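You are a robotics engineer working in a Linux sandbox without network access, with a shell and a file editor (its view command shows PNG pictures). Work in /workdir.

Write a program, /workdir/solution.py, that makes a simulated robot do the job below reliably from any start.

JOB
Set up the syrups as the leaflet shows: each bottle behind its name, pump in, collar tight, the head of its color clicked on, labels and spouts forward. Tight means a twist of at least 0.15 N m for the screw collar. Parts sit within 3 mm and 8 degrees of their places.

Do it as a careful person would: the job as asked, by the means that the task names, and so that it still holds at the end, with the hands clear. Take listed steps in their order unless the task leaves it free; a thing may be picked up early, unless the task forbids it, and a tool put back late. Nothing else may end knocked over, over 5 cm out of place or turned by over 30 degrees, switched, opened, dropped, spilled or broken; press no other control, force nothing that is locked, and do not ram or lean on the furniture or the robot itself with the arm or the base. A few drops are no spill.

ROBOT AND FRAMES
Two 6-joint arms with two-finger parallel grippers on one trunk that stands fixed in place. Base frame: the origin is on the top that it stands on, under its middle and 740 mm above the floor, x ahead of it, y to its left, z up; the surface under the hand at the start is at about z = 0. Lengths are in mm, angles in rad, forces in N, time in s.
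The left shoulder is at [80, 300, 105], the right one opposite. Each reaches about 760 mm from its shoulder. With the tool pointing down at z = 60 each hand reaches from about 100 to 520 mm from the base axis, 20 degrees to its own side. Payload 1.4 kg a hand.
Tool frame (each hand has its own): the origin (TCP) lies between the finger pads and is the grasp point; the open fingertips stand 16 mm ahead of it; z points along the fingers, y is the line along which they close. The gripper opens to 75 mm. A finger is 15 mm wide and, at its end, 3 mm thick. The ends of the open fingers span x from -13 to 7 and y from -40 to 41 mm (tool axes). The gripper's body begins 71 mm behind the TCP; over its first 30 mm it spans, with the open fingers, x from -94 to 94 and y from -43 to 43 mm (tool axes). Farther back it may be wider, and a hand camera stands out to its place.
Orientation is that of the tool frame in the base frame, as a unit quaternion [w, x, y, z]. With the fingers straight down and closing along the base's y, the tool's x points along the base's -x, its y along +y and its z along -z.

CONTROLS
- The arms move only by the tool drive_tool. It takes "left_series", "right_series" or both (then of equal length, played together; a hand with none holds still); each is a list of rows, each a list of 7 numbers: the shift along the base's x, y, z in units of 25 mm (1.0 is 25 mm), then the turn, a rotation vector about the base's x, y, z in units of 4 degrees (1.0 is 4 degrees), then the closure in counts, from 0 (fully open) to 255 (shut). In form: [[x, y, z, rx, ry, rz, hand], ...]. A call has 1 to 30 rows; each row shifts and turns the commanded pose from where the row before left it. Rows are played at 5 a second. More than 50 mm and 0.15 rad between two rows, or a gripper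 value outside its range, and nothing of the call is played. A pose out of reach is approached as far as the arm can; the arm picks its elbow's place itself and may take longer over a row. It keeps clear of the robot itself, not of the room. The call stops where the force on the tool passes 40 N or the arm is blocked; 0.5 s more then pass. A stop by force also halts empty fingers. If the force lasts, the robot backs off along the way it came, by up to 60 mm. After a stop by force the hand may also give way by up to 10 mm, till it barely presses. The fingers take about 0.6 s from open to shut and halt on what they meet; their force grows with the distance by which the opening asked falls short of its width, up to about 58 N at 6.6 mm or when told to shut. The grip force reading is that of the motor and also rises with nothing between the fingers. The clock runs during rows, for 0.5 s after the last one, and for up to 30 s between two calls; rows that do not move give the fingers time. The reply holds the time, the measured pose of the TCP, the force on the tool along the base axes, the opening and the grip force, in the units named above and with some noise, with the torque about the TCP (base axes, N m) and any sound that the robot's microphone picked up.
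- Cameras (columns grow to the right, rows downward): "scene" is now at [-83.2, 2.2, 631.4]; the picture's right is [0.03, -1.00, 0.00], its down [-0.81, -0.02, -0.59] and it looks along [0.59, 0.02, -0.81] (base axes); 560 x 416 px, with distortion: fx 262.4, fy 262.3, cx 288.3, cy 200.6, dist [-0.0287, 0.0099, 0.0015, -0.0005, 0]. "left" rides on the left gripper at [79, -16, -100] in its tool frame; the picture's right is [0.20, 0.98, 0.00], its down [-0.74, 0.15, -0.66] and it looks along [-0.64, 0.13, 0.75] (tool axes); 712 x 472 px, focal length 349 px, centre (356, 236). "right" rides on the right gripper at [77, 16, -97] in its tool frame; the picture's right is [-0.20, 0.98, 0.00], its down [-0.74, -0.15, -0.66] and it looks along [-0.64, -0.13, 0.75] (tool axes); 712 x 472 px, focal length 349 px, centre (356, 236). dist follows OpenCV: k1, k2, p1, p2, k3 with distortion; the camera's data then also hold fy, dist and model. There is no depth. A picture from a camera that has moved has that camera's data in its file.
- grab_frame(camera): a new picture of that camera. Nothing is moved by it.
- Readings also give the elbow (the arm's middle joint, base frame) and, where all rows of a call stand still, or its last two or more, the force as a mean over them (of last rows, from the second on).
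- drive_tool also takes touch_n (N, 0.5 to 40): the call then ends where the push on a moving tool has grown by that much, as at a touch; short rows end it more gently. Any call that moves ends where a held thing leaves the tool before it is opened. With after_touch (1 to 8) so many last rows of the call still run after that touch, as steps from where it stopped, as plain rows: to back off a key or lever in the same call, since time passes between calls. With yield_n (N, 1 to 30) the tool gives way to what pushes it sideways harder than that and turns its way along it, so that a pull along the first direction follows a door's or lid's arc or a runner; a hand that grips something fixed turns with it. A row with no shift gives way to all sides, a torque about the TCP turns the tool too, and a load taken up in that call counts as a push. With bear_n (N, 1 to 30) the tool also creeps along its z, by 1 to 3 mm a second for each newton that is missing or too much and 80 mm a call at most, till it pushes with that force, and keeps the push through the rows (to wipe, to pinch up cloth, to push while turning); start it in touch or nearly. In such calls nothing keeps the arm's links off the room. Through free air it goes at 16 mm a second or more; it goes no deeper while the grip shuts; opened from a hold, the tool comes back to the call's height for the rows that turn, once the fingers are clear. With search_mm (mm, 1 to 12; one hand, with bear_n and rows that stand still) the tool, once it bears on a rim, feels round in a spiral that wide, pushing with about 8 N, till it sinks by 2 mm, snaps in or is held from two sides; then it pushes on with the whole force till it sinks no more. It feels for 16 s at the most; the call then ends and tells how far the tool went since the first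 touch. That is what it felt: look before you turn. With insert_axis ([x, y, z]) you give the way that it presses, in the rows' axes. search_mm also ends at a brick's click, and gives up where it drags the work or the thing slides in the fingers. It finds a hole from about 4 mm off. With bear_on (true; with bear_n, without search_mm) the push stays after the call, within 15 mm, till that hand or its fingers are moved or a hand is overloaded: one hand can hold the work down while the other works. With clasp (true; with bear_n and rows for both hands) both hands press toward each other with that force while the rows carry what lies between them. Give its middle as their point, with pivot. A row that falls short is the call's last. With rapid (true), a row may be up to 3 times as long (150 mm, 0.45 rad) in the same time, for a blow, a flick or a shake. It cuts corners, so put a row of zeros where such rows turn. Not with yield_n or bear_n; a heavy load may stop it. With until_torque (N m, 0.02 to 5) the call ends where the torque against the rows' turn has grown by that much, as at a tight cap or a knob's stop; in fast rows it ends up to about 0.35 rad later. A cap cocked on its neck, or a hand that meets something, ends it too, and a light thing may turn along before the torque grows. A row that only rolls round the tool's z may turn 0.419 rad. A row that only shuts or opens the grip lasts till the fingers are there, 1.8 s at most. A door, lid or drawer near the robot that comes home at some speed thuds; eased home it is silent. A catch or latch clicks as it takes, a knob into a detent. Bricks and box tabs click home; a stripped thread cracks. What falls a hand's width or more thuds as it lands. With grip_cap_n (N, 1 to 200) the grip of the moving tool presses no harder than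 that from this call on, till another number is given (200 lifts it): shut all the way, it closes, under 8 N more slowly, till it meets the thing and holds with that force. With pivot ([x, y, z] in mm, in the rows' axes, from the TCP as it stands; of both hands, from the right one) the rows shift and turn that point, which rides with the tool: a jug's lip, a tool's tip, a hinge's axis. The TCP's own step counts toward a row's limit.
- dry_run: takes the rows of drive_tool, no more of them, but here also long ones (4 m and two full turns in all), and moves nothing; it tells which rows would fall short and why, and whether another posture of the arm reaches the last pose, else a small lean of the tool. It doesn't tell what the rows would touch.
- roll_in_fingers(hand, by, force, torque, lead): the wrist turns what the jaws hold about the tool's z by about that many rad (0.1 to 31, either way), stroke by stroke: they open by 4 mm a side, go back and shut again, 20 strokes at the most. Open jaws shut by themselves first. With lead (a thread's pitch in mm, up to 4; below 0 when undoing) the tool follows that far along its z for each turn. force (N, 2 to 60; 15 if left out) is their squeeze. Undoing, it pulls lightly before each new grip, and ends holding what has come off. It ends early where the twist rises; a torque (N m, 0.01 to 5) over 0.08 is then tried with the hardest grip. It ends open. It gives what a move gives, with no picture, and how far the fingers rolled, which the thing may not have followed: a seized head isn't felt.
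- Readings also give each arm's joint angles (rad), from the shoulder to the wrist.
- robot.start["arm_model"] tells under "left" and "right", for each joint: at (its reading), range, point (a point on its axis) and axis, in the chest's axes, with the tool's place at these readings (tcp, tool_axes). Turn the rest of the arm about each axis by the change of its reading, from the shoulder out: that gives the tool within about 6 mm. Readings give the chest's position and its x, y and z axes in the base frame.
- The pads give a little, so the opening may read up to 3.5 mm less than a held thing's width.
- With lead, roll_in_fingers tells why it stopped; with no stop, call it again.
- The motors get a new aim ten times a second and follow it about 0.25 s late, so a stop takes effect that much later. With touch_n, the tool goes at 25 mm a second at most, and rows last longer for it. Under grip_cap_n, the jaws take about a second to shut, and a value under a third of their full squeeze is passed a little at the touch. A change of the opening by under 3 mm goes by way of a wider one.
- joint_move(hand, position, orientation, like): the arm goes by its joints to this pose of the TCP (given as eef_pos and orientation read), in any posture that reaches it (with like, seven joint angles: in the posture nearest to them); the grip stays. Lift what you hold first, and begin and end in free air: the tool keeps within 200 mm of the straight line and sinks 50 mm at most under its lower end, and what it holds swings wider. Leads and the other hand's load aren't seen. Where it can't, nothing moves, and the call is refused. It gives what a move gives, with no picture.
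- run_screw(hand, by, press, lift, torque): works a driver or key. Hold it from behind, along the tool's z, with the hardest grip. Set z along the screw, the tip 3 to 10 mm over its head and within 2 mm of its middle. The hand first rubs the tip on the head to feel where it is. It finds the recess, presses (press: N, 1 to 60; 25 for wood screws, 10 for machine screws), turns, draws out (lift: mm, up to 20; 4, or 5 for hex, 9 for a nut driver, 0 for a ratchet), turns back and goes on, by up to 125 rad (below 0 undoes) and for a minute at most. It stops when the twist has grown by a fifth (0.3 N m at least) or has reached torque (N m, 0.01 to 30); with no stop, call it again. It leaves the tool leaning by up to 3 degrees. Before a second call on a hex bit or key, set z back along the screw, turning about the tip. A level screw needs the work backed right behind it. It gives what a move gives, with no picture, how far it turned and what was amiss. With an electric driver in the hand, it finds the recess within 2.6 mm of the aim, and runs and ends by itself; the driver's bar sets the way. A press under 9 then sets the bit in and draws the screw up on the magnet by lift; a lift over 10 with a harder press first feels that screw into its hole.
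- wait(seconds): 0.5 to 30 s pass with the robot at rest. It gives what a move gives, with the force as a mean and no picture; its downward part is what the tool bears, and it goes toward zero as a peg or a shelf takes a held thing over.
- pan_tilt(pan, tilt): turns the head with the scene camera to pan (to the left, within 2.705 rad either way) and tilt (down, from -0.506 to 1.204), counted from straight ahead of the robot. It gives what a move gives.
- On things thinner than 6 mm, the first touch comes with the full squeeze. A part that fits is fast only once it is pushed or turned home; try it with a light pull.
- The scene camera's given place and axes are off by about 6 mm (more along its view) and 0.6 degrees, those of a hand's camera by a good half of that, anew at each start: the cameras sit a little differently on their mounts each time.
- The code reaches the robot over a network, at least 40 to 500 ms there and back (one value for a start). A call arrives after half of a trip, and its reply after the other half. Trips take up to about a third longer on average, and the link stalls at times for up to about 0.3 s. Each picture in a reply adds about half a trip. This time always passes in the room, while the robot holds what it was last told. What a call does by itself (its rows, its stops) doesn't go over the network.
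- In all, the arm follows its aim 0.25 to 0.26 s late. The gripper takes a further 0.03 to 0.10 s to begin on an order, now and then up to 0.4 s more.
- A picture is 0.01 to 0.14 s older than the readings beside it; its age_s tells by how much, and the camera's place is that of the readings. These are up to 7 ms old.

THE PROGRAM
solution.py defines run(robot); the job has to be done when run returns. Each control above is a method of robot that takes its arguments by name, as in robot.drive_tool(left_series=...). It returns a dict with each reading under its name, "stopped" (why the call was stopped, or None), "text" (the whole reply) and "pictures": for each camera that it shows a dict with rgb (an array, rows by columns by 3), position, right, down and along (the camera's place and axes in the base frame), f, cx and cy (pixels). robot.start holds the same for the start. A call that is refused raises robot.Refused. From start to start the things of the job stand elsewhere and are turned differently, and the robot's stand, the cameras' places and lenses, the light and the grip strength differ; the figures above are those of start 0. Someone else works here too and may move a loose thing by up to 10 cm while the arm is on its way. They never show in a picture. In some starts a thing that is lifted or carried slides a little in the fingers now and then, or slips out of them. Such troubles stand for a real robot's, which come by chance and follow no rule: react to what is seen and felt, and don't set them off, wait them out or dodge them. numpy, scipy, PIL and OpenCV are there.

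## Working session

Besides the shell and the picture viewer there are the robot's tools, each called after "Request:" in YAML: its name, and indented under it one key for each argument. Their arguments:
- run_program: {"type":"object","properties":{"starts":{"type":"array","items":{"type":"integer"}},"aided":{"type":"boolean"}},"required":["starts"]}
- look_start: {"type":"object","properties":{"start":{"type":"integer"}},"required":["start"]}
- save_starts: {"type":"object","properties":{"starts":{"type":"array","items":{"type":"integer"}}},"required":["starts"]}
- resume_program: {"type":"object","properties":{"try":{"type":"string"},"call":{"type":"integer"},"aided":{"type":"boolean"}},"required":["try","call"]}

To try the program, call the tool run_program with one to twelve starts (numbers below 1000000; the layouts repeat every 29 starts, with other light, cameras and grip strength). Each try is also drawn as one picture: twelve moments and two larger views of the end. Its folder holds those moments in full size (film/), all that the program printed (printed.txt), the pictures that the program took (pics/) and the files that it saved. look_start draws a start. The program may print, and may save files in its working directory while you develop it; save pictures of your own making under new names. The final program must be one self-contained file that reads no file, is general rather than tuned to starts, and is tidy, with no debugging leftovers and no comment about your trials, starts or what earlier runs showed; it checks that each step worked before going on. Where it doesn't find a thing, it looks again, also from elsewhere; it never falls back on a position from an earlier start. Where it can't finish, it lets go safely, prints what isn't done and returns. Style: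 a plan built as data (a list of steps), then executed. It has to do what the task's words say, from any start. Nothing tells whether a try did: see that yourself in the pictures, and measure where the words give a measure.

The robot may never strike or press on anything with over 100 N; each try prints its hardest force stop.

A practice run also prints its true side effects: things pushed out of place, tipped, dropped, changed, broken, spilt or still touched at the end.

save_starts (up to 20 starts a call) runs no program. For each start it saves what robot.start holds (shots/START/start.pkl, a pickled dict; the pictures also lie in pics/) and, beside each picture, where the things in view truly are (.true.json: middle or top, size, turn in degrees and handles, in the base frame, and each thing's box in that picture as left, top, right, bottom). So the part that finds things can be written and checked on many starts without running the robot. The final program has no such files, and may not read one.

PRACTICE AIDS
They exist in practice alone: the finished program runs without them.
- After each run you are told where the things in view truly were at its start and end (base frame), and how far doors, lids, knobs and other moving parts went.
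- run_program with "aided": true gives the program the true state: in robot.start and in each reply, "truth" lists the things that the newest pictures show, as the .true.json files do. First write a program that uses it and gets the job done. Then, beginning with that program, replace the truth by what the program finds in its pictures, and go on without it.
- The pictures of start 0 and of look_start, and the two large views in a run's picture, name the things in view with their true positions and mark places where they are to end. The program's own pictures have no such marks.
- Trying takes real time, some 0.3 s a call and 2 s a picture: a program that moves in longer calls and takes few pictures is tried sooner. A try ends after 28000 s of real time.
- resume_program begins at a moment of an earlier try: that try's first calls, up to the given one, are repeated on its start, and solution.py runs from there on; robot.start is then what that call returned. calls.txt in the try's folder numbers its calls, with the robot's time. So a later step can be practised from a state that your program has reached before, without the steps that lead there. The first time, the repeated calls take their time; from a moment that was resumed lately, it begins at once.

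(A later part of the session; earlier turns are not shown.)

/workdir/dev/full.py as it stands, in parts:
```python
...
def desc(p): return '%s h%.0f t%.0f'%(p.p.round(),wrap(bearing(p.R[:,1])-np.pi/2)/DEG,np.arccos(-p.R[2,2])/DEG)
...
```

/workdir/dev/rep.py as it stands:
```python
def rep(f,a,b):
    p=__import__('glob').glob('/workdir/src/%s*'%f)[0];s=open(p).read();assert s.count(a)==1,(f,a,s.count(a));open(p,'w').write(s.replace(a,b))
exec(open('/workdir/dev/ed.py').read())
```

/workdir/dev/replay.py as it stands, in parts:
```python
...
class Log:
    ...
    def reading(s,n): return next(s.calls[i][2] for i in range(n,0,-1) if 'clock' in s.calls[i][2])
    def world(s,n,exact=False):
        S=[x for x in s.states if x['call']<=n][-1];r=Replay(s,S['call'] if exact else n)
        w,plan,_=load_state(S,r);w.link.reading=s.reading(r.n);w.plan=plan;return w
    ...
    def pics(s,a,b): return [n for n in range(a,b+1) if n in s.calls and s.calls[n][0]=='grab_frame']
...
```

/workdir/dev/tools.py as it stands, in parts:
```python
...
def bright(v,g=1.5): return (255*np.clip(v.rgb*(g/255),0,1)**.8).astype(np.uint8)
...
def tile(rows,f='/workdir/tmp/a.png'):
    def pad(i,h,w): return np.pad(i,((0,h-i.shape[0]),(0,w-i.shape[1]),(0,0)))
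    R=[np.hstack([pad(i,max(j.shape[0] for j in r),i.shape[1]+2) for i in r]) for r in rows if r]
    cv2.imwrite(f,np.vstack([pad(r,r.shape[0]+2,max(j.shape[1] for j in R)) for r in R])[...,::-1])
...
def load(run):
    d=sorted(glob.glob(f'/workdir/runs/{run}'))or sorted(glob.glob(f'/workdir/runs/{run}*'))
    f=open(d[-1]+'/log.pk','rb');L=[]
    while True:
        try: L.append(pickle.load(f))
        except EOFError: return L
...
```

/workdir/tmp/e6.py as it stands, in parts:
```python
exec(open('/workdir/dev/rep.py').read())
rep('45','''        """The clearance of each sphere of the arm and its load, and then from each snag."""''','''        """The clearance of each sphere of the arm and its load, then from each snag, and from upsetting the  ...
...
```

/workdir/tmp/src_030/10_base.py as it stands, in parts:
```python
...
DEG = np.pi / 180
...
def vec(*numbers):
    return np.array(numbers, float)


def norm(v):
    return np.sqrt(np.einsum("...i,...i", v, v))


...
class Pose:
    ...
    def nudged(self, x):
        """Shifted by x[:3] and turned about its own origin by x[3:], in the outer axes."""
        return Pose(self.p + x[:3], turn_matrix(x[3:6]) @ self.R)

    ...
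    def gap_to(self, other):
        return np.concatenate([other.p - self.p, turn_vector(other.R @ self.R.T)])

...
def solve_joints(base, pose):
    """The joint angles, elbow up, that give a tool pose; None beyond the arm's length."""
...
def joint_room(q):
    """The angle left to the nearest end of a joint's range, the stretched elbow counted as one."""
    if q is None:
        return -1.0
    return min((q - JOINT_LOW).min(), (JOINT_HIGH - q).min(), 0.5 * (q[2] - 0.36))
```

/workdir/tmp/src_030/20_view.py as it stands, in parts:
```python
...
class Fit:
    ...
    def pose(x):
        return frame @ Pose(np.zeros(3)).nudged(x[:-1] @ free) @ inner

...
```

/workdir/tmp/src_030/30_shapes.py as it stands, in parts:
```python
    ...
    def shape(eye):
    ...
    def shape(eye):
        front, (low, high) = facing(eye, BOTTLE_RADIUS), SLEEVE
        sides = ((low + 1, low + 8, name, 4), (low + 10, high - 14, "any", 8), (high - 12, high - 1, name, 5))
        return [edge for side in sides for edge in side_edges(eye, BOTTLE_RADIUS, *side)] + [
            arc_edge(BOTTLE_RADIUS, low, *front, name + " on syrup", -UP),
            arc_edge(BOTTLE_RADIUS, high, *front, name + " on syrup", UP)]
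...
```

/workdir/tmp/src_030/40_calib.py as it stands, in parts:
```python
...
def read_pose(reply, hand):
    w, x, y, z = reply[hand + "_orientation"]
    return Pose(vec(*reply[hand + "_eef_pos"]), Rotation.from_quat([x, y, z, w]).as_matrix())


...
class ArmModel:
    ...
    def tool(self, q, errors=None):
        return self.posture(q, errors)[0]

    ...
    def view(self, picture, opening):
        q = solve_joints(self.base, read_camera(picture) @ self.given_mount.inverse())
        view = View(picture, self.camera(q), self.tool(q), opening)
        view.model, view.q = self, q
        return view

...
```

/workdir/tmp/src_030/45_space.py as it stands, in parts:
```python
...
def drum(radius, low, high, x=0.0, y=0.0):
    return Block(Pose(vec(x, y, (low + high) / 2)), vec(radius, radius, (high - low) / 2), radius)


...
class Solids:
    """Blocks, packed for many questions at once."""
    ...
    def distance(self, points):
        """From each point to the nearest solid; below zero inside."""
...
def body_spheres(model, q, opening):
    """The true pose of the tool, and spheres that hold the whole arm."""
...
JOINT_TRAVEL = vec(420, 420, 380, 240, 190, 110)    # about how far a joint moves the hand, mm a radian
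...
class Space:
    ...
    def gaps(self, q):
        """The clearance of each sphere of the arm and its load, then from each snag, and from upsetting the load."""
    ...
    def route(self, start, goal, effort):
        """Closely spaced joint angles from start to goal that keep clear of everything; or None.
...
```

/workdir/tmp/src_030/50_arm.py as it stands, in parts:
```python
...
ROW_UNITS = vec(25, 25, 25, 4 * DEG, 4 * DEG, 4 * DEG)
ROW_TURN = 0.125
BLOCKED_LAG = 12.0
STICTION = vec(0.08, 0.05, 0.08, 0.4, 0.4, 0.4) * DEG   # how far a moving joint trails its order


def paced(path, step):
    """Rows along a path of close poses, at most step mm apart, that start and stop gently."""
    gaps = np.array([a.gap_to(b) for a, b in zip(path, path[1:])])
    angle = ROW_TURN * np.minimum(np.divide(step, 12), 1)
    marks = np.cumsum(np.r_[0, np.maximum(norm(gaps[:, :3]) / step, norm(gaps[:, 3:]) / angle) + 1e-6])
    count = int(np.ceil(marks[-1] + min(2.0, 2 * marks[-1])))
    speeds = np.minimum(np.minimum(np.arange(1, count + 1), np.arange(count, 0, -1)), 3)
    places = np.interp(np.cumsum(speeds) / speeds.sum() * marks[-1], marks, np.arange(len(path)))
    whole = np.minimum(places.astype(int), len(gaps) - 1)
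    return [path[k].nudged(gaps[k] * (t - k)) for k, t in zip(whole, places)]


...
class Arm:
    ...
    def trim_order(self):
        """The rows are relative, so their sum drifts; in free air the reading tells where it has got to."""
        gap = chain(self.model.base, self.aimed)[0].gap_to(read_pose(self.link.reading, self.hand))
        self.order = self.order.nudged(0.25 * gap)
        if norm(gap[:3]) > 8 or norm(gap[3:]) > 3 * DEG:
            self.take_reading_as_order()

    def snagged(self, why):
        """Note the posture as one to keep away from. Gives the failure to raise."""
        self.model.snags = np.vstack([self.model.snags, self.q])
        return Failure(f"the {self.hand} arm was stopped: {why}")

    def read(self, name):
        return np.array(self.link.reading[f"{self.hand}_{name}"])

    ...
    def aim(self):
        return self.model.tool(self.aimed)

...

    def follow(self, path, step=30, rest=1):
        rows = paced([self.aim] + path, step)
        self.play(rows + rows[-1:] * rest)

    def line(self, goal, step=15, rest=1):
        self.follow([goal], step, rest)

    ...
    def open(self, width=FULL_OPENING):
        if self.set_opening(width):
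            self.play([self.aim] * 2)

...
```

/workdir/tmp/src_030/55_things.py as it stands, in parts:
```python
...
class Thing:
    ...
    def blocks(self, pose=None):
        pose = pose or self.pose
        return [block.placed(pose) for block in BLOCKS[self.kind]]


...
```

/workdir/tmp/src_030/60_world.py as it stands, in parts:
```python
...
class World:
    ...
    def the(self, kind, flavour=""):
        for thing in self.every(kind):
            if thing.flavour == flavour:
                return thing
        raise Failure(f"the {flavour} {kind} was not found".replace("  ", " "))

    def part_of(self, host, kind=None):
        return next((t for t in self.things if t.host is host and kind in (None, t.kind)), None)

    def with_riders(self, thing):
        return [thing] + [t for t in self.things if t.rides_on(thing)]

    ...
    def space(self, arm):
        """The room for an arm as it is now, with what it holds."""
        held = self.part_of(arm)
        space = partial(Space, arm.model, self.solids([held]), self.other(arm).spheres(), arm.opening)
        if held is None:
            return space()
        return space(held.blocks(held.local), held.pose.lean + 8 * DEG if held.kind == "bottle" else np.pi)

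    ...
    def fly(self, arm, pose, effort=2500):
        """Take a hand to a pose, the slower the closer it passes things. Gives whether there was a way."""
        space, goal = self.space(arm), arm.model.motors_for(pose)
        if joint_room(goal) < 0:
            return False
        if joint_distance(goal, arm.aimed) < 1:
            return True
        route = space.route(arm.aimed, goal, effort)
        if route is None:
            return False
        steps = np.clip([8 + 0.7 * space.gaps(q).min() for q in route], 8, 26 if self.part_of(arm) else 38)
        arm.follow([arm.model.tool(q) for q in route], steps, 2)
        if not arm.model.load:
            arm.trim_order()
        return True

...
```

```bash
cd /workdir; cat > tmp/r3.py <<'E'
exec(open('/workdir/dev/replay.py').read())
np.set_printoptions(suppress=True,linewidth=200,precision=1)
def trace(L,n,sub=1):
    w=L.world(n);c,k,r=L.calls[n];h='left' if 'left_series' in k else 'right';A=w.arms[h=='right']
    w.link.reading=L.reading(n-1);t0=w.link.reading['clock'];p=read_pose(w.link.reading,h);S=w.space(A)
    print(n,h,'dt %.1f'%(r['clock']-t0),len(k[h+'_series']),r['text'][:300],r.get(h+'_joint angles'),L.reading(n-1).get(h+'_joint angles'))
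    for i,row in enumerate([[0]*7]+k[h+'_series']):
        p=p.nudged(np.array(row[:6])*ROW_UNITS);q=solve_joints(A.model.base,p)
        if q is None: print(i,'none');continue
        g=S.gaps(q);b=body_spheres(A.model,q,A.opening)[1];j=g.argmin()
        print(i,desc(A.model.tool(q)),(q/DEG).round(),'room %.0f gap %.0f'%(joint_room(q)/DEG,g.min()),j,b[min(j,len(b)-1)].round())
if __name__=='__main__':
    L=Log('030_start364');trace(L,616);trace(L,617)
    L=Log('030_start354');trace(L,684);trace(L,686)
E
python tmp/r3.py 2>&1 | cut -c1-420 | head -90; grep -n -E "^ *(61[4-8])\b" runs/030_start364/calls.txt | cut -c1-300; grep -n -A12 "^JOINT_LOW\|^def joint_room\|^def solve_joints" src/*.py | cut -d- -f3- | head -50
```

```text
616 left dt 4.4 17 clock: 958.9
left_eef_pos: [246.4, -316.3, 34.6]
left_orientation: [0.225, 0.534, 0.76, -0.294]
left_force: [-3.5, 5.8, 12.6]
left_ft_torque: [0.14, -0.49, 0.25]
left_gripper_width: 74.4
left_finger_force: 0.0
left_joint angles: [1.218, 1.253, 0.0, 0.351, 0.805, 1.358, 0.073]
left_elbow: [153.0, 45. [1.218, 1.253, 0.0, 0.351, 0.805, 1.358, 0.073] [1.021, 0.059, 0.0, 2.41, -0.988, 1.484, -0.023]
0 [ 293. -110.  192.] h-61 t95 [-59.   3. 138. -57.   5.   1.] room 31 gap 36 0 [ 334. -104.  201.    3.]
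1 [ 294. -120.  188.] h-62 t94 [-59.   5. 135. -54.   6.   2.] room 34 gap 38 4 [ 331. -106.  198.    4.]
2 [ 298. -138.  183.] h-64 t91 [-59.   8. 130. -49.   6.   2.] room 39 gap 36 20 [325. -90. 198.  10.]
3 [ 301. -145.  193.] h-63 t89 [-60.   7. 126. -42.   5.   2.] room 46 gap 36 20 [328. -96. 209.  10.]
4 [ 299. -129.  221.] h-61 t88 [-60.   1. 125. -35.   3.   1.] room 50 gap 42 8 [ 332. -106.  232.    5.]
5 [ 299. -159.  214.] h-64 t84 [-61.   7. 116. -26.   5.   1.] room 48 gap 35 0 [ 340. -154.  221.    3.]
6 [ 299. -183.  206.] h-66 t80 [-62.  12. 108. -19.   5.   1.] room 44 gap 31 0 [ 341. -179.  212.    3.]
7 [ 298. -207.  195.] h-68 t75 [-63.  17.  99. -12.   5.   1.] room 39 gap 36 14 [ 331. -176.  212.    7.]
8 [ 295. -230.  181.] h-70 t70 [-64.  24.  90.  -4.   6.   1.] room 35 gap 34 0 [ 336. -229.  185.    3.]
9 [ 289. -250.  166.] h-71 t66 [-65.  29.  81.   4.   7.   1.] room 30 gap 30 2 [ 331. -252.  176.    3.]
10 [ 282. -266.  150.] h-73 t61 [-66.  35.  72.  11.   7.   0.] room 26 gap 31 0 [ 323. -266.  151.    3.]
11 [ 277. -280.  129.] h-74 t59 [-67.  40.  66.  15.   8.   0.] room 23 gap 33 14 [ 314. -256.  148.    7.]
12 [ 270. -291.  107.] h-76 t56 [-68.  45.  61.  19.   8.   0.] room 20 gap 31 26 [ 310. -242.  150.   14.]
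13 [ 263. -301.   84.] h-77 t53 [-69.  50.  55.  22.   9.   0.] room 17 gap 34 26 [ 304. -254.  128.   14.]
14 [ 258. -306.   69.] h-78 t51 [-69.  54.  51.  25.   9.   0.] room 15 gap 28 56 [ 211. -185.   73.   22.]
15 [ 255. -308.   62.] h-78 t50 [-70.  55.  49.  26.  10.   0.] room 14 gap 25 56 [ 209. -187.   68.   22.]
16 [ 255. -308.   62.] h-78 t50 [-70.  55.  49.  26.  10.   0.] room 14 gap 25 56 [ 209. -187.   68.   22.]
17 [ 255. -308.   62.] h-78 t50 [-70.  55.  49.  26.  10.   0.] room 14 gap 25 56 [ 209. -187.   68.   22.]
617 left dt 1.7 5 clock: 960.6
left_eef_pos: [256.0, -293.8, 49.2]
left_orientation: [0.272, 0.555, 0.738, -0.271]
left_force: [-5.1, 11.1, 4.2]
left_mean force: [0.66, -1.98, 7.22]
left_ft_torque: [0.73, 0.22, 0.09]
left_gripper_width: 74.7
left_finger_force: 0.0
left_joint angles: [1.213, 0.965, 0.0, 0.866, 0.534,  [1.213, 0.965, 0.0, 0.866, 0.534, 1.417, -0.014] [1.218, 1.253, 0.0, 0.351, 0.805, 1.358, 0.073]
0 [ 243. -314.   29.] h-76 t43 [-70.  71.  21.  45.  12.  -4.] room 0 gap 18 8 [ 282. -302.   36.    5.]
1 [ 254. -310.   49.] h-77 t47 [-69.  60.  41.  33.  10.  -1.] room 10 gap 23 56 [ 207. -189.   63.   22.]
2 [ 265. -305.   70.] h-78 t51 [-69.  54.  51.  24.   8.   2.] room 15 gap 26 56 [ 218. -185.   72.   22.]
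3 [ 259. -306.   61.] h-78 t50 [-69.  55.  49.  26.   9.   2.] room 14 gap 22 56 [ 214. -185.   67.   22.]
4 [ 259. -306.   61.] h-78 t50 [-69.  55.  49.  26.   9.   2.] room 14 gap 22 56 [ 214. -185.   67.   22.]
5 [ 259. -306.   61.] h-78 t50 [-69.  55.  49.  26.   9.   2.] room 14 gap 22 56 [ 214. -185.   67.   22.]
684 right dt 8.9 28 clock: 1094.2
left_eef_pos: [260.8, 94.6, 232.0]
left_orientation: [0.263, 0.324, 0.902, -0.112]
left_force: [1.6, 0.4, -1.0]
left_mean force: [1.48, 0.14, -1.3]
left_ft_torque: [-0.08, -0.04, -0.1]
left_gripper_width: 57.4
left_finger_force: 0.1
left_joint angles: [0.796, -0.234, 0.0, 1.658, 1.138, [-1.133, -0.01, 0.0, 1.36, 1.431, 1.616, -0.017] [1.435, -0.241, 0.0, 2.03, 0.545, 2.154, 0.524]
0 [179.  19. 165.] h39 t50 [ 82. -14. 116.  31.  33.  30.] room 48 gap 38 3 [214.  -1. 164.   3.]
1 [189.  13. 164.] h37 t49 [ 80. -14. 116.  33.  33.  30.] room 48 gap 31 3 [223.  -9. 164.   3.]
2 [194.  10. 170.] h38 t48 [ 78. -14. 115.  33.  31.  28.] room 47 gap 26 3 [229. -11. 169.   3.]
3 [182.  11. 189.] h44 t48 [ 77. -17. 114.  34.  23.  26.] room 47 gap 35 3 [218.  -6. 185.   3.]
4 [192.   3. 211.] h45 t49 [ 72. -20. 111.  37.  16.  23.] room 45 gap 33 3 [229. -13. 205.   3.]
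5 [215.  -6. 223.] h42 t49 [ 66. -19. 108.  38.  13.  23.] room 44 gap 27 3 [250. -24. 216.   3.]
6 [237. -17. 232.] h39 t49 [ 60. -19. 106.  39.  10.  22.] room 43 gap 27 9 [259. -50. 231.   5.]
7 [256. -29. 240.] h35 t49 [ 55. -19. 104.  41.   8.  22.] room 42 gap 21 5 [280. -57. 232.   4.]
8 [274. -44. 247.] h32 t49 [ 50. -18. 103.  42.   6.  22.] room 41 gap 27 5 [297. -73. 238.   4.]
9 [297. -67. 247.] h27 t48 [ 44. -17. 101.  44.   5.  21.] room 40 gap 42 0 [287. -26. 251.   3.]
10 [320. -96. 247.] h21 t46 [ 38. -16.  99.  46.   5.  19.] room 39 gap 52 4 [309. -58. 257.   4.]
11 [ 340. -128.  248.] h16 t45 [ 31. -15.  98.  48.   4.  18.] room 39 gap 53 56 [ 206. -153.  268.   22.]
12 [ 356. -161.  248.] h10 t43 [ 24. -14.  96.  50.   3.  17.] room 38 gap 46 56 [ 220. -173.  271.   22.]
13 [ 367. -197.  249.] h4 t42 [ 17. -13.  94.  53.   3.  16.] room 35 gap 49 56 [ 232. -195.  275.   22.]
14 [ 374. -233.  248.] h-2 t40 [ 11. -12.  93.  55.   2.  15.] room 33 gap 60 56 [ 241. -219.  278.   22.]
15 [ 377. -270.  248.] h-8 t38 [  4. -11.  91.  57.   2.  14.] room 31 gap 77 56 [ 246. -242.  281.   22.]
16 [ 375. -307.  247.] h-14 t37 [ -3. -10.  90.  60.   1.  12.] room 28 gap 78 66 [  85. -301.  100.   42.]
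17 [ 369. -344.  247.] h-19 t35 [-10.  -9.  88.  62.   1.  11.] room 26 gap 79 66 [  85. -304.  100.   42.]
18 [ 358. -379.  247.] h-25 t33 [-17.  -8.  86.  64.   0.  10.] room 24 gap 79 66 [  84. -306.  100.   42.]
19 [ 343. -413.  247.] h-31 t31 [-24.  -7.  85.  67.  -0.   8.] room 21 gap 80 66 [  83. -308.  100.   42.]
20 [ 324. -445.  247.] h-37 t29 [-31.  -6.  83.  69.  -1.   7.] room 19 gap 80 66 [  82. -311.  100.   42.]
21 [ 301. -474.  246.] h-43 t27 [-38.  -4.  81.  72.  -1.   6.] room 16 gap 80 66 [  81. -313.  100.   42.]
22 [ 274. -499.  245.] h-49 t25 [-45.  -3.  80.  74.  -1.   4.] room 14 gap 81 66 [  79. -314.  100.   42.]
23 [ 241. -520.  240.] h-54 t22 [-52.  -2.  79.  77.   1.   2.] room 11 gap 81 66 [  78. -316.  100.   42.]
24 [ 207. -534.  236.] h-59 t18 [-58.  -1.  78.  80.   2.  -0.] room 8 gap 78 56 [ 159. -427.  310.   22.]
25 [ 183. -542.  234.] h-62 t16 [-63.   0.  77.  82.   3.  -2.] room 6 gap 72 56 [ 144. -434.  312.   22.]
26 [ 173. -544.  235.] h-64 t15 [-65.   1.  77.  83.   2.  -3.] room 5 gap 66 57 [ 192. -588.  424.   40.]
27 [ 173. -544.  235.] h-64 t15 [-65.   1.  77.  83.   2.  -3.] room 5 gap 66 57 [ 192. -588.  424.   40.]
28 [ 173. -544.  235.] h-64 t15 [-65.   1.  77.  83.   2.  -3.] room 5 gap 66 57 [ 192. -588.  424.   40.]
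686 left dt 7.4 24 clock: 1103.0
left_eef_pos: [235.6, -150.7, 131.0]
left_orientation: [0.728, 0.081, 0.669, -0.124]
left_force: [1.8, 5.6, 2.8]
left_mean force: [0.95, 4.92, 2.7]
left_ft_torque: [0.04, 0.02, -0.05]
left_gripper_width: 68.2
left_finger_force: 0.1
left_joint angles: [1.538, 0.567, 0.0, 2.089, -1.367,  [1.538, 0.567, 0.0, 2.089, -1.367, 2.805, -0.218] [0.796, -0.237, 0.0, 1.658, 1.138, 1.595, 0.098]
0 [252. 102. 229.] h-40 t32 [-46. -14.  95.  65.  -1.  -6.] room 23 gap 33 3 [238.  67. 224.   3.]
614:614 949.6 s grab_frame
615:615 954.5 s drive_tool
616:616 958.9 s drive_tool
617:617 960.6 s drive_tool
618:618 961.8 s drive_tool
1.536, 0.035, -1.536, -1.43, -2.059)
JOINT_HIGH = vec(2.58, 2.059, 3.054, 1.536, 1.43, 2.059)    # the fifth stops short of the wrist's singularity
LINK_MASSES = (1.47, 0.98, 0.47, 0.4, 0.7)
SAG_PER_NM = vec(0, 0.03, 0.09, 0.22, 0.45, 0.2) * DEG
STIFFNESS = vec(270, 270, 270, 20, 20, 12) * 1e3    # N mm a radian
JOINT_PLAY = vec(0, 0, 0, 0.05, 0.1, 0) * DEG


def chain(base, q):
    """The tool's pose, a point on each joint's axis, and these axes."""
    a = rot_z(q[0])
    b = a @ rot_y(q[1])
    c = b @ rot_y(q[2])

src/10_base.py:189:def solve_joints(base, pose):
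    """The joint angles, elbow up, that give a tool pose; None beyond the arm's length."""
    hand = pose.p - pose.R @ TCP_FROM_WRIST - base
    slew = bearing(hand)
    m = rot_z(-slew) @ pose.R
    pitch = (np.arctan2(m[0, 2], m[2, 2]) + 0.5) % (2 * np.pi) - 0.5
    out = np.hypot(hand[0], hand[1]) - SHOULDER_REACH - WRIST * np.sin(pitch)
    high = hand[2] - WRIST * np.cos(pitch)
    fore = np.hypot(FOREARM, FOREARM_RISE)
    cosine = (out ** 2 + high ** 2 - UPPER_ARM ** 2 - fore ** 2) / (2 * UPPER_ARM * fore)
    if abs(cosine) > 0.999:
        return None
    bend = np.arccos(cosine)

src/10_base.py:220:def joint_room(q):
    """The angle left to the nearest end of a joint's range, the stretched elbow counted as one."""
    if q is None:
        return -1.0
    return min((q - JOINT_LOW).min(), (JOINT_HIGH - q).min(), 0.5 * (q[2] - 0.36))
```

```bash
cd /workdir; cat > tmp/r4.py <<'E'
exec(open('/workdir/tmp/r3.py').read().split("if __name__")[0])
L=Log('030_start364');w=L.world(528);A=w.arms[0];last=None
for n in range(470,620):
    c,k,r=L.calls[n]
    if 'clock' in r:
        w.link.reading=r;p=A.pose
        if last is None or norm(p.p-last.p)>1.5 or 'left_series' in k: print(n,c,'left_series' in k,desc(p),A.read('force'),(A.q/DEG).round(1),r['stopped']);last=p
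print(L.calls[616][2]['text'][-420:])
for S in L.states:
    if 460<S['call']<700: d=S['arms'][0];print(S['call'],d['order'][0].round(),read_pose(L.reading(S['call']),'left').p)
L=Log('030_start354');trace(L,686)
E
python tmp/r4.py 2>&1 | grep -v "^left_\|^right_" | cut -c1-220 | head -70; ls runs/030_start364/film
```

```text
470 drive_tool False [277.  67. 153.] h-65 t50 [ 0.6 -0.5  1. ] [-37.7 -20.  125.8  27.9  22.9  14.2] None
476 drive_tool True [356.  49. 144.] h-78 t65 [-4.9  1.4 -0.9] [-23.7  -3.6 123.4   8.6  49.4  25.7] None
516 drive_tool False [357.  48. 145.] h-78 t65 [-0.1  0.7  0.9] [-23.7  -3.4 123.1   8.5  49.5  25.9] None
538 drive_tool True [ 295. -109.  192.] h-61 t95 [ 5.8  2.2 12.1] [-58.3   3.4 138.1 -56.5   5.    1.9] None
554 drive_tool False [ 297. -107.  191.] h-60 t95 [ 5.9  1.2 11.8] [-58.4   3.4 138.1 -56.4   3.9   1.7] None
599 drive_tool False [ 296. -108.  192.] h-60 t95 [ 4.6  0.6 11.8] [-58.4   3.3 138.1 -56.4   4.2   1.5] None
610 drive_tool False [ 294. -109.  192.] h-61 t95 [ 4.3  1.9 12. ] [-58.5   3.4 138.2 -56.6   4.6   1.5] None
616 drive_tool True [ 243. -314.   29.] h-76 t43 [-3.5  5.8 12.6] [-69.8  71.2  21.3  45.5  12.2  -4.3] None
617 drive_tool True [ 253. -291.   44.] h-77 t45 [-5.1 11.1  4.2] [-69.5  55.3  49.7  30.6   8.7   0.8] None
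e: [1.0, -1.4, 1.8]
left joints allow a turn about the tool's z of: [2.094, -1.92]
chest position: [-0.1, 0.1, 105.1]
chest axes: [[1.0, 0.0, 0.0001], [0.0, 1.0, -0.0001], [-0.0001, 0.0001, 1.0]]
head pan, tilt: [-0.002, 0.949]
464 [279.  60. 155.] [279.4  61.3 153.4]
528 [359.  43. 147.] [359.3  44.  146.5]
613 [ 300. -113.  191.] [ 298.7 -114.   191.7]
682 [ 314. -155.  171.] [ 314.3 -154.1  172. ]
686 left dt 7.4 24 clock: 1103.0
0 [252. 102. 229.] h-40 t32 [-46. -14.  95.  65.  -1.  -6.] room 23 gap 33 3 [238.  67. 224.   3.]
1 [261.  94. 227.] h-41 t34 [-46. -13.  96.  62.  -2.  -5.] room 26 gap 29 3 [246.  59. 222.   3.]
2 [273.  81. 224.] h-42 t36 [-48. -11.  96.  58.  -5.  -4.] room 30 gap 29 0 [302. 103. 218.   3.]
3 [291.  62. 229.] h-42 t41 [-50.  -9.  96.  53. -10.  -3.] room 35 gap 21 3 [278.  28. 222.   3.]
4 [304.  48. 233.] h-41 t45 [-52.  -8.  95.  48. -14.  -2.] room 37 gap 15 1 [288.  17. 221.   3.]
5 [312.  33. 233.] h-41 t48 [-54.  -7.  96.  43. -18.  -1.] room 38 gap 15 5 [292.   4. 226.   4.]
6 [319.  15. 234.] h-40 t53 [-56.  -6.  98.  37. -22.  -0.] room 39 gap 21 15 [284.  -9. 240.   7.]
7 [325. -10. 236.] h-38 t59 [-60.  -4. 100.  28. -27.   1.] room 40 gap 31 56 [208.  63. 219.  22.]
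8 [326. -36. 237.] h-35 t65 [-63.  -2. 102.  19. -33.   1.] room 41 gap 25 21 [277. -59. 246.  10.]
9 [324. -58. 236.] h-33 t69 [-66.  -0. 103.  12. -36.  -1.] room 41 gap 19 56 [208.   6. 196.  22.]
10 [318. -80. 235.] h-31 t73 [-68.   2. 105.   4. -39.  -2.] room 42 gap 25 56 [205. -22. 186.  22.]
11 [ 308. -106.  234.] h-29 t78 [-72.   5. 106.  -6. -43.  -3.] room 39 gap 24 9 [ 286. -136.  235.    5.]
12 [ 297. -123.  233.] h-28 t82 [-74.   7. 108. -14. -46.  -4.] room 36 gap 16 9 [ 275. -154.  236.    5.]
13 [ 286. -137.  231.] h-27 t85 [-77.   9. 109. -21. -49.  -5.] room 33 gap 18 5 [ 274. -172.  234.    4.]
14 [ 274. -152.  228.] h-27 t87 [-79.  11. 110. -28. -51.  -7.] room 31 gap 19 20 [264. -99. 237.  10.]
15 [ 269. -154.  210.] h-25 t89 [-81.  14. 112. -36. -55.  -0.] room 27 gap 17 20 [ 257. -103.  222.   10.]
16 [ 262. -155.  192.] h-23 t90 [-83.  18. 113. -43. -59.   7.] room 23 gap 18 1 [ 260. -193.  191.    3.]
17 [ 253. -151.  177.] h-21 t92 [-84.  21. 116. -52. -62.  11.] room 19 gap 14 0 [ 278. -124.  185.    3.]
18 [ 242. -151.  163.] h-20 t94 [-86.  24. 118. -63. -65.  11.] room 17 gap 15 2 [ 265. -123.  176.    3.]
19 [ 231. -151.  148.] h-19 t95 [-88.  28. 119. -71. -68.  12.] room 14 gap 14 58 [ 67. -27. 164.  46.]
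20 [ 229. -148.  135.] h-17 t96 [-88.  31. 120. -78. -70.  14.] room 10 gap 8 56 [ 129. -138.   42.   22.]
21 [ 230. -147.  128.] h-16 t95 [-88.  32. 119. -79. -70.  14.] room 9 gap 6 56 [ 130. -140.   34.   22.]
22 [ 231. -147.  124.] h-16 t95 [-88.  33. 119. -80. -71.  14.] room 8 gap 5 56 [ 130. -140.   31.   22.]
23 [ 231. -147.  124.] h-16 t95 [-88.  33. 119. -80. -71.  14.] room 8 gap 5 56 [ 130. -140.   31.   22.]
24 [ 231. -147.  124.] h-16 t95 [-88.  33. 119. -80. -71.  14.] room 8 gap 5 56 [ 130. -140.   31.   22.]
00_0s.png
01_122s.png
02_316s.png
03_673s.png
04_950s.png
05_1211s.png
06_1535s.png
07_1744s.png
08_1936s.png
09_2151s.png
10_2273s.png
11_2350s.png
```

```bash
cd /workdir; cat > tmp/r5.py <<'E'
exec(open('/workdir/tmp/r3.py').read().split("if __name__")[0])
L=Log('030_start364');trace(L,538);w=L.world(528);ims=[]
print(L.calls[538][2]['text'])
for n in L.pics(527,546)+[614]:
    v=L.view(w,n)
    if v.cam=='right' and n<540: continue
    im=bright(v,1.5);im=np.ascontiguousarray(im[::-1,::-1]) if v.tool else im
    if n==614: im=im[60:260,150:450]
    im=cv2.resize(im,(520,345));cv2.putText(im,'%d %s'%(n,v.cam),(5,20),0,.7,(255,255,0),2);ims.append(im)
f=cv2.imread('runs/030_start364/film/04_950s.png')[...,::-1];h,wd=f.shape[:2];print(f.shape)
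ims=ims[2:5]+ims[-1:]+[cv2.resize(np.ascontiguousarray(f[int(.12*h):int(.68*h),int(.2*wd):int(.8*wd)]),(520,345))]
tile([ims[:3],ims[3:]])
E
rm tmp/a.png; python tmp/r5.py 2>&1 | grep -v "^right_\|^chest" | cut -c1-220 | head -50
```

```text
538 left dt 5.3 18 clock: 853.1
left_eef_pos: [299.9, -113.4, 191.2]
left_orientation: [0.635, 0.366, 0.568, -0.374]
left_force: [5.8, 2.2, 12.1]
left_mean force: [6.08, 1.83, 12.7]
left_ft_torque: [0.23, -0.57, -0.08]
left_gripper_width: 74.9
left_finger_force: 2.5
left_joint angles: [1.018, 0.059, 0.0, 2.41, -0.984, [1.018, 0.059, 0.0, 2.41, -0.984, 1.485, -0.033] [0.414, -0.059, 0.0, 2.149, 0.148, 0.705, -0.452]
0 [357.  48. 145.] h-78 t65 [-24.  -3. 123.   8.  50.  26.] room 32 gap 31 2 [400.  41. 149.   3.]
1 [361.  40. 148.] h-76 t65 [-26.  -3. 122.   8.  46.  24.] room 36 gap 29 0 [403.  38. 147.   3.]
2 [366.  27. 158.] h-73 t64 [-29.  -3. 120.   6.  41.  22.] room 41 gap 23 1 [334.   4. 154.   3.]
3 [371.  10. 172.] h-70 t65 [-32.  -3. 118.   5.  34.  19.] room 48 gap 20 1 [341. -14. 167.   3.]
4 [374.  -6. 188.] h-67 t67 [-36.  -3. 116.   3.  28.  16.] room 48 gap 23 1 [345. -32. 182.   3.]
5 [374. -24. 206.] h-64 t69 [-39.  -3. 114.   1.  21.  13.] room 47 gap 24 8 [409.  -2. 221.   5.]
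6 [372. -44. 216.] h-62 t71 [-43.  -2. 113.  -2.  18.  11.] room 46 gap 22 14 [401. -12. 237.   7.]
7 [367. -67. 228.] h-61 t74 [-46.  -0. 112.  -5.  14.   8.] room 46 gap 30 20 [391. -19. 254.  10.]
8 [355. -92. 231.] h-61 t79 [-50.   1. 114. -14.  11.   6.] room 47 gap 26 0 [395. -84. 239.   3.]
9 [ 339. -108.  228.] h-62 t84 [-52.   1. 119. -24.  11.   5.] room 49 gap 20 4 [376. -95. 239.   4.]
10 [ 320. -121.  226.] h-64 t89 [-55.   2. 124. -34.  11.   3.] room 51 gap 26 8 [354. -99. 238.   5.]
11 [ 312. -119.  203.] h-64 t87 [-56.   2. 127. -36.  10.   2.] room 48 gap 23 8 [346. -97. 214.   5.]
12 [ 303. -115.  180.] h-64 t85 [-56.   3. 130. -37.  10.   1.] room 45 gap 25 4 [ 342. -103.  188.    4.]
13 [ 294. -110.  157.] h-65 t83 [-57.   3. 133. -39.   9.  -1.] room 42 gap 23 0 [ 336. -106.  162.    3.]
14 [ 285. -103.  136.] h-65 t81 [-57.   4. 137. -40.   9.  -2.] room 38 gap 23 0 [ 326. -100.  138.    3.]
15 [278. -99. 122.] h-65 t79 [-58.   4. 139. -41.   9.  -3.] room 36 gap 22 56 [214.  -7.  62.  22.]
16 [ 272. -102.  123.] h-64 t80 [-59.   4. 139. -43.   7.  -4.] room 36 gap 24 56 [207. -13.  61.  22.]
17 [ 272. -102.  123.] h-64 t80 [-59.   4. 139. -43.   7.  -4.] room 36 gap 24 56 [207. -13.  61.  22.]
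18 [ 272. -102.  123.] h-64 t80 [-59.   4. 139. -43.   7.  -4.] room 36 gap 24 56 [207. -13.  61.  22.]
clock: 853.1
left_eef_pos: [299.9, -113.4, 191.2]
left_orientation: [0.635, 0.366, 0.568, -0.374]
left_force: [5.8, 2.2, 12.1]
left_mean force: [6.08, 1.83, 12.7]
left_ft_torque: [0.23, -0.57, -0.08]
left_gripper_width: 74.9
left_finger_force: 2.5
left_joint angles: [1.018, 0.059, 0.0, 2.41, -0.984, 1.485, -0.033]
left_elbow: [78.2, 268.4, 369.5]
left joints allow a turn about the tool's z of: [2.094, -1.92]
head pan, tilt: [-0.002, 0.949]
(400, 640, 3)
```

View /workdir/tmp/a.png

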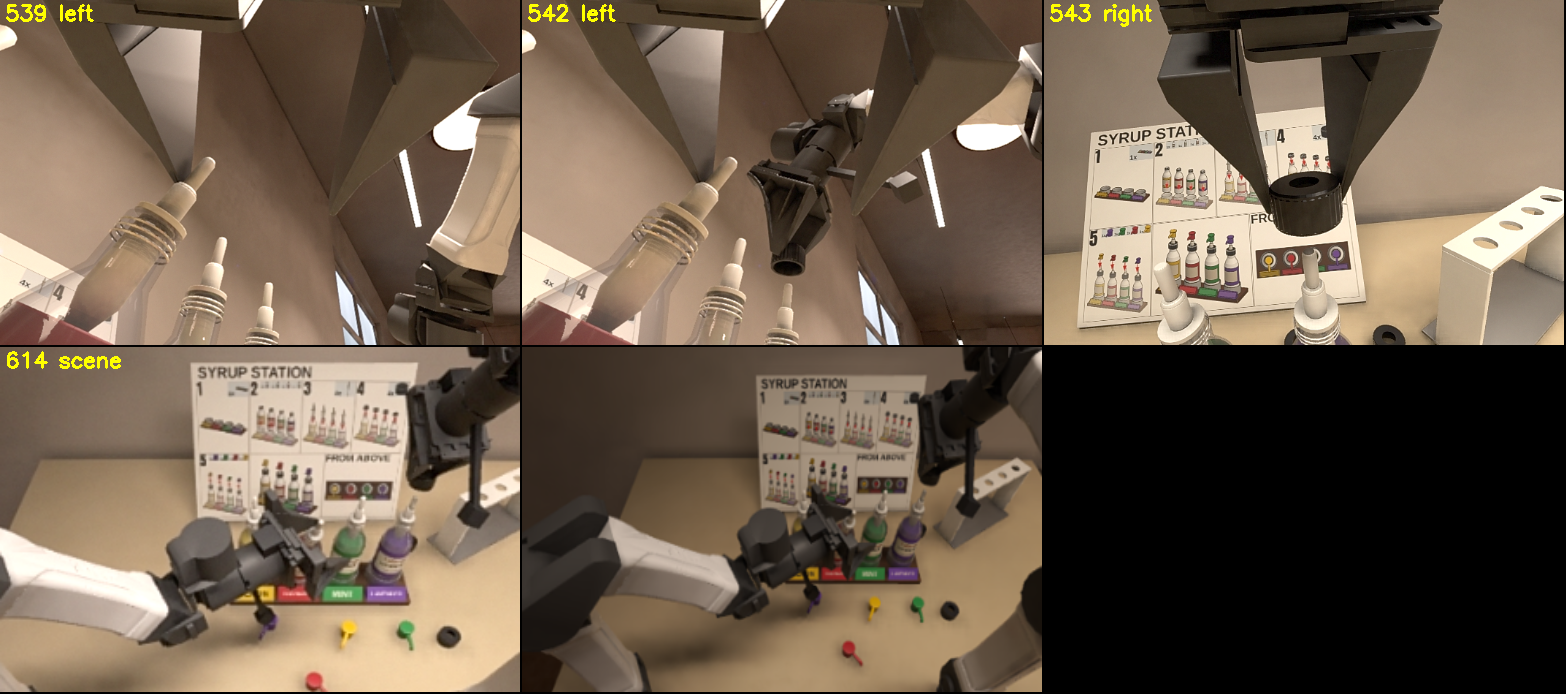

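```bash
cd /workdir; cat > tmp/r6.py <<'E'
exec(open('/workdir/dev/replay.py').read())
import glob
np.set_printoptions(suppress=True,linewidth=200,precision=1)
TAU=vec(.07,.07,.07,.19,.19,.19)
def lagged(Q):
    Q=np.array(list(Q)+[Q[-1]]*2);T=np.arange(len(Q))*.2;x=Q[0].copy();out=[]
    for t in np.arange(0,T[-1],.05):
        u=np.array([np.interp(t,T,Q[:,j]) for j in range(6)]);x=x+(u-x)*(1-np.exp(-.05/TAU));out.append(x)
    return out[::2]
if __name__=='__main__':
  res=[];far=[]
  for run in sys.argv[2:]:
    L=Log(run);w=None;S0=None
    for n,(c,k,r) in L.calls.items():
        if c!='drive_tool' or n<=L.states[0]['call']: continue
        h='left' if 'left_series' in k else 'right';rows=k[h+'_series']
        if len(rows)<9: continue
        S=[x for x in L.states if x['call']<n][-1]
        if S is not S0: w=L.world(n-1);S0=S
        A=w.arms[h=='right'];p=read_pose(L.reading(n-1),h);w.link.reading=L.reading(n-1);Q=[]
        for row in [[0]*7]+rows: p=p.nudged(np.array(row[:6])*ROW_UNITS);Q.append(solve_joints(A.model.base,p))
        g=p.gap_to(read_pose(r,h));far.append((norm(g[:3]),norm(g[3:])/DEG,run,n,r[h+'_force'],r['stopped']))
        if any(q is None for q in Q) or np.abs(np.array(rows)[-2:,:6]).max()>1e-4: continue
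        sol=Solids([b for t in w.with_riders(w.the('rack'))[1:] for b in t.blocks()]+[drum(1,0,1,-900)])
        def gap(q): b=body_spheres(A.model,q,A.opening)[1];return (sol.distance(b[:,:3])-b[:,3]).min()
        G=[gap(q) for q in Q]
        if min(G)<35: res.append((min(gap(q) for q in lagged(Q)),min(G),min(G[0],G[-1]),run,n,len(rows)))
  pickle.dump((res,far),open(sys.argv[1],'wb'))
E
R=($(cd runs; ls -d 030_start* | grep -v 367)); (OMP_NUM_THREADS=1 python tmp/r6.py tmp/l1.pk ${R[@]:0:6} & OMP_NUM_THREADS=1 python tmp/r6.py tmp/l2.pk ${R[@]:6:6}; wait) 2>&1 | tail -5
python - <<'E'
import pickle,numpy as np
a,b=[pickle.load(open(f'/workdir/tmp/l{i}.pk','rb')) for i in (1,2)]
res=[r for r in a[0]+b[0] if r[0]<r[2]-3];print(len(a[0]+b[0]),len(res))
for r in sorted(res)[:22]: print('%.1f %.1f %.1f'%r[:3],*r[3:])
for r in sorted(a[1]+b[1],reverse=True)[:10]: print('%.1f %.1f'%r[:2],*r[2:])
E
```

```text
685 472
-3.1 13.8 15.8 030_start354 686 24
-1.6 13.1 13.8 030_start364 972 24
-1.5 19.8 31.4 030_start364 538 18
2.0 15.0 15.0 030_start363 939 19
3.5 12.5 12.5 030_start355 960 17
6.0 13.7 14.1 030_start368 709 21
6.7 14.7 14.7 030_start360 680 24
6.9 21.5 29.7 030_start369 1244 15
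7.0 13.3 13.6 030_start354 802 20
8.1 13.9 13.9 030_start369 950 19
8.3 15.6 15.6 030_start370 930 26
9.0 16.3 32.7 030_start351 1211 30
9.3 21.7 26.2 030_start356 253 9
9.7 21.0 27.9 030_start355 1174 18
9.9 24.7 27.6 030_start354 863 16
10.1 16.5 16.5 030_start363 692 28
10.1 20.0 27.3 030_start351 260 10
10.3 21.9 30.1 030_start370 291 10
10.5 21.4 31.3 030_start368 1051 17
11.2 21.1 28.0 030_start355 1011 10
11.3 23.2 23.2 030_start354 892 11
11.6 19.5 28.5 030_start356 1207 16
72.7 17.0 030_start364 538 [5.8, 2.2, 12.1] None
35.0 9.9 030_start364 616 [-3.5, 5.8, 12.6] None
28.7 6.6 030_start363 1125 [0.0, -1.5, 1.2] None
23.1 5.8 030_start369 1101 [0.8, 0.7, 5.1] None
19.9 5.0 030_start368 1081 [1.8, -5.6, 7.4] None
11.8 2.0 030_start364 647 [3.7, -6.1, 1.3] None
10.5 2.9 030_start369 106 [-3.9, 6.6, -4.9] None
9.2 2.9 030_start360 177 [2.3, -0.2, 2.2] None
8.7 2.3 030_start357 865 [-3.4, -3.4, -4.2] None
8.3 3.8 030_start357 185 [3.7, -6.0, -0.1] None
```

```bash
cd /workdir; sed -n 1,30p src/10_base.py; cat > tmp/e7.py <<'E'
exec(open('/workdir/dev/rep.py').read())
rep('50','''def paced(path, step):
    """Rows along a path of close poses, at most step mm apart, that start and stop gently."""
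''','''def paced(path, step, fewest=0.0):
    """Rows along a path of close poses, at most step mm apart, that start and stop gently.

    fewest: how many rows each leg takes at least."""
''')
rep('50','''    marks = np.cumsum(np.r_[0, np.maximum(norm(gaps[:, :3]) / step, norm(gaps[:, 3:]) / angle) + 1e-6])
''','''    legs = np.maximum(norm(gaps[:, :3]) / step, norm(gaps[:, 3:]) / angle)
    marks = np.cumsum(np.r_[0, np.maximum(legs, fewest) + 1e-6])
''')
rep('50','''    def follow(self, path, step=30, rest=1):
        rows = paced([self.aim] + path, step)
''','''    def follow(self, path, step=30, rest=1, fewest=0.0):
        rows = paced([self.aim] + path, step, fewest)
''')
rep('50','''    def line(self, goal, step=15, rest=1):
''','''    def cruise(self, route, gaps, longest_step):
        """Go through joint angles, the slower the smaller their gaps are. The soft wrist trails most."""
        gaps = np.maximum(ndimage.minimum_filter1d(gaps, 3), 0)
        wrist = norm((np.diff([self.aimed, *route], axis=0) * JOINT_TRAVEL)[:, 3:])
        self.follow([self.model.tool(q) for q in route], np.minimum(8 + 0.6 * gaps, longest_step), 2,
                    wrist / (4 + 0.3 * gaps + 0.003 * gaps ** 2))

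    def line(self, goal, step=15, rest=1):
''')
rep('50','''BLOCKED_LAG = 12.0
''','''BLOCKED_LAG, CAUGHT_LAG = 12.0, 25.0
''')
rep('60','''"""Take a hand to a pose, the slower the closer it passes things. Gives whether there was a way."""''',
'''"""Take a hand to a pose, and back again if it catches on something. Gives whether there was a way."""''')
rep('60','''        steps = np.clip([8 + 0.7 * space.gaps(q).min() for q in route], 8, 26 if self.part_of(arm) else 38)
        arm.follow([arm.model.tool(q) for q in route], steps, 2)
''','''        gaps = [space.gaps(q).min() for q in route]
        arm.cruise(route, gaps, 26 if self.part_of(arm) else 38)
        if norm(arm.aim.p - arm.pose.p) > CAUGHT_LAG:
            failure = arm.snagged("it caught on something")
            arm.cruise(route[::-1], gaps[::-1], 20)
            arm.trim_order()
            raise failure
''')
E
grep -n "ndimage\|^import\|^from" src/*.py | head; cat dev/regress.py
```

```text
"""Sets up four syrup bottles in their rack: pump in, collar tight, head on, label and spout forward.

The hands first survey the table. Those pictures calibrate both arms and place a model of each thing.
The job is a list of steps (make_plan) that execute takes in turn. Each step checks its outcome by sight,
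touch or sound; after a failed one the hands draw back, look for what is missing, and try it again.

Lengths are in mm and angles in radians, unless said otherwise.
"""
import itertools
import re
from copy import copy
from dataclasses import dataclass, field
from functools import partial
from types import SimpleNamespace

import cv2
import numpy as np
from scipy.spatial.distance import cdist
from scipy.spatial.transform import Rotation

DEG = np.pi / 180
UP = np.array([0.0, 0.0, 1.0])


class Failure(Exception):
    """A step could not be done as planned."""


class Missing(Failure):
    """A thing does not show where it should be."""
src/10_base.py:9:import itertools
src/10_base.py:10:import re
src/10_base.py:11:from copy import copy
src/10_base.py:12:from dataclasses import dataclass, field
src/10_base.py:13:from functools import partial
src/10_base.py:14:from types import SimpleNamespace
src/10_base.py:16:import cv2
src/10_base.py:17:import numpy as np
src/10_base.py:18:from scipy.spatial.distance import cdist
src/10_base.py:19:from scipy.spatial.transform import Rotation
exec(open('/workdir/dev/replay.py').read())
import traceback
L=Log(sys.argv[1]);seen=set()
for S,nxt in zip(L.states,L.states[1:]+[None]):
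    st=S['plan'][0][0]
    if st in seen and 'all' not in sys.argv: continue
    seen.add(st);w=L.world(S['call'],True)
    if w.plan[0].text!=S['plan'][0][1]: continue
    try: w.plan[0].action(w);r='ok'
    except (Failure,RuntimeError) as e: r=repr(e)
    except Exception: r=traceback.format_exc()[-500:]
    print(S['call'],w.plan[0].text,'->',w.link.robot.n,nxt and nxt['call'],r,flush=True)
```

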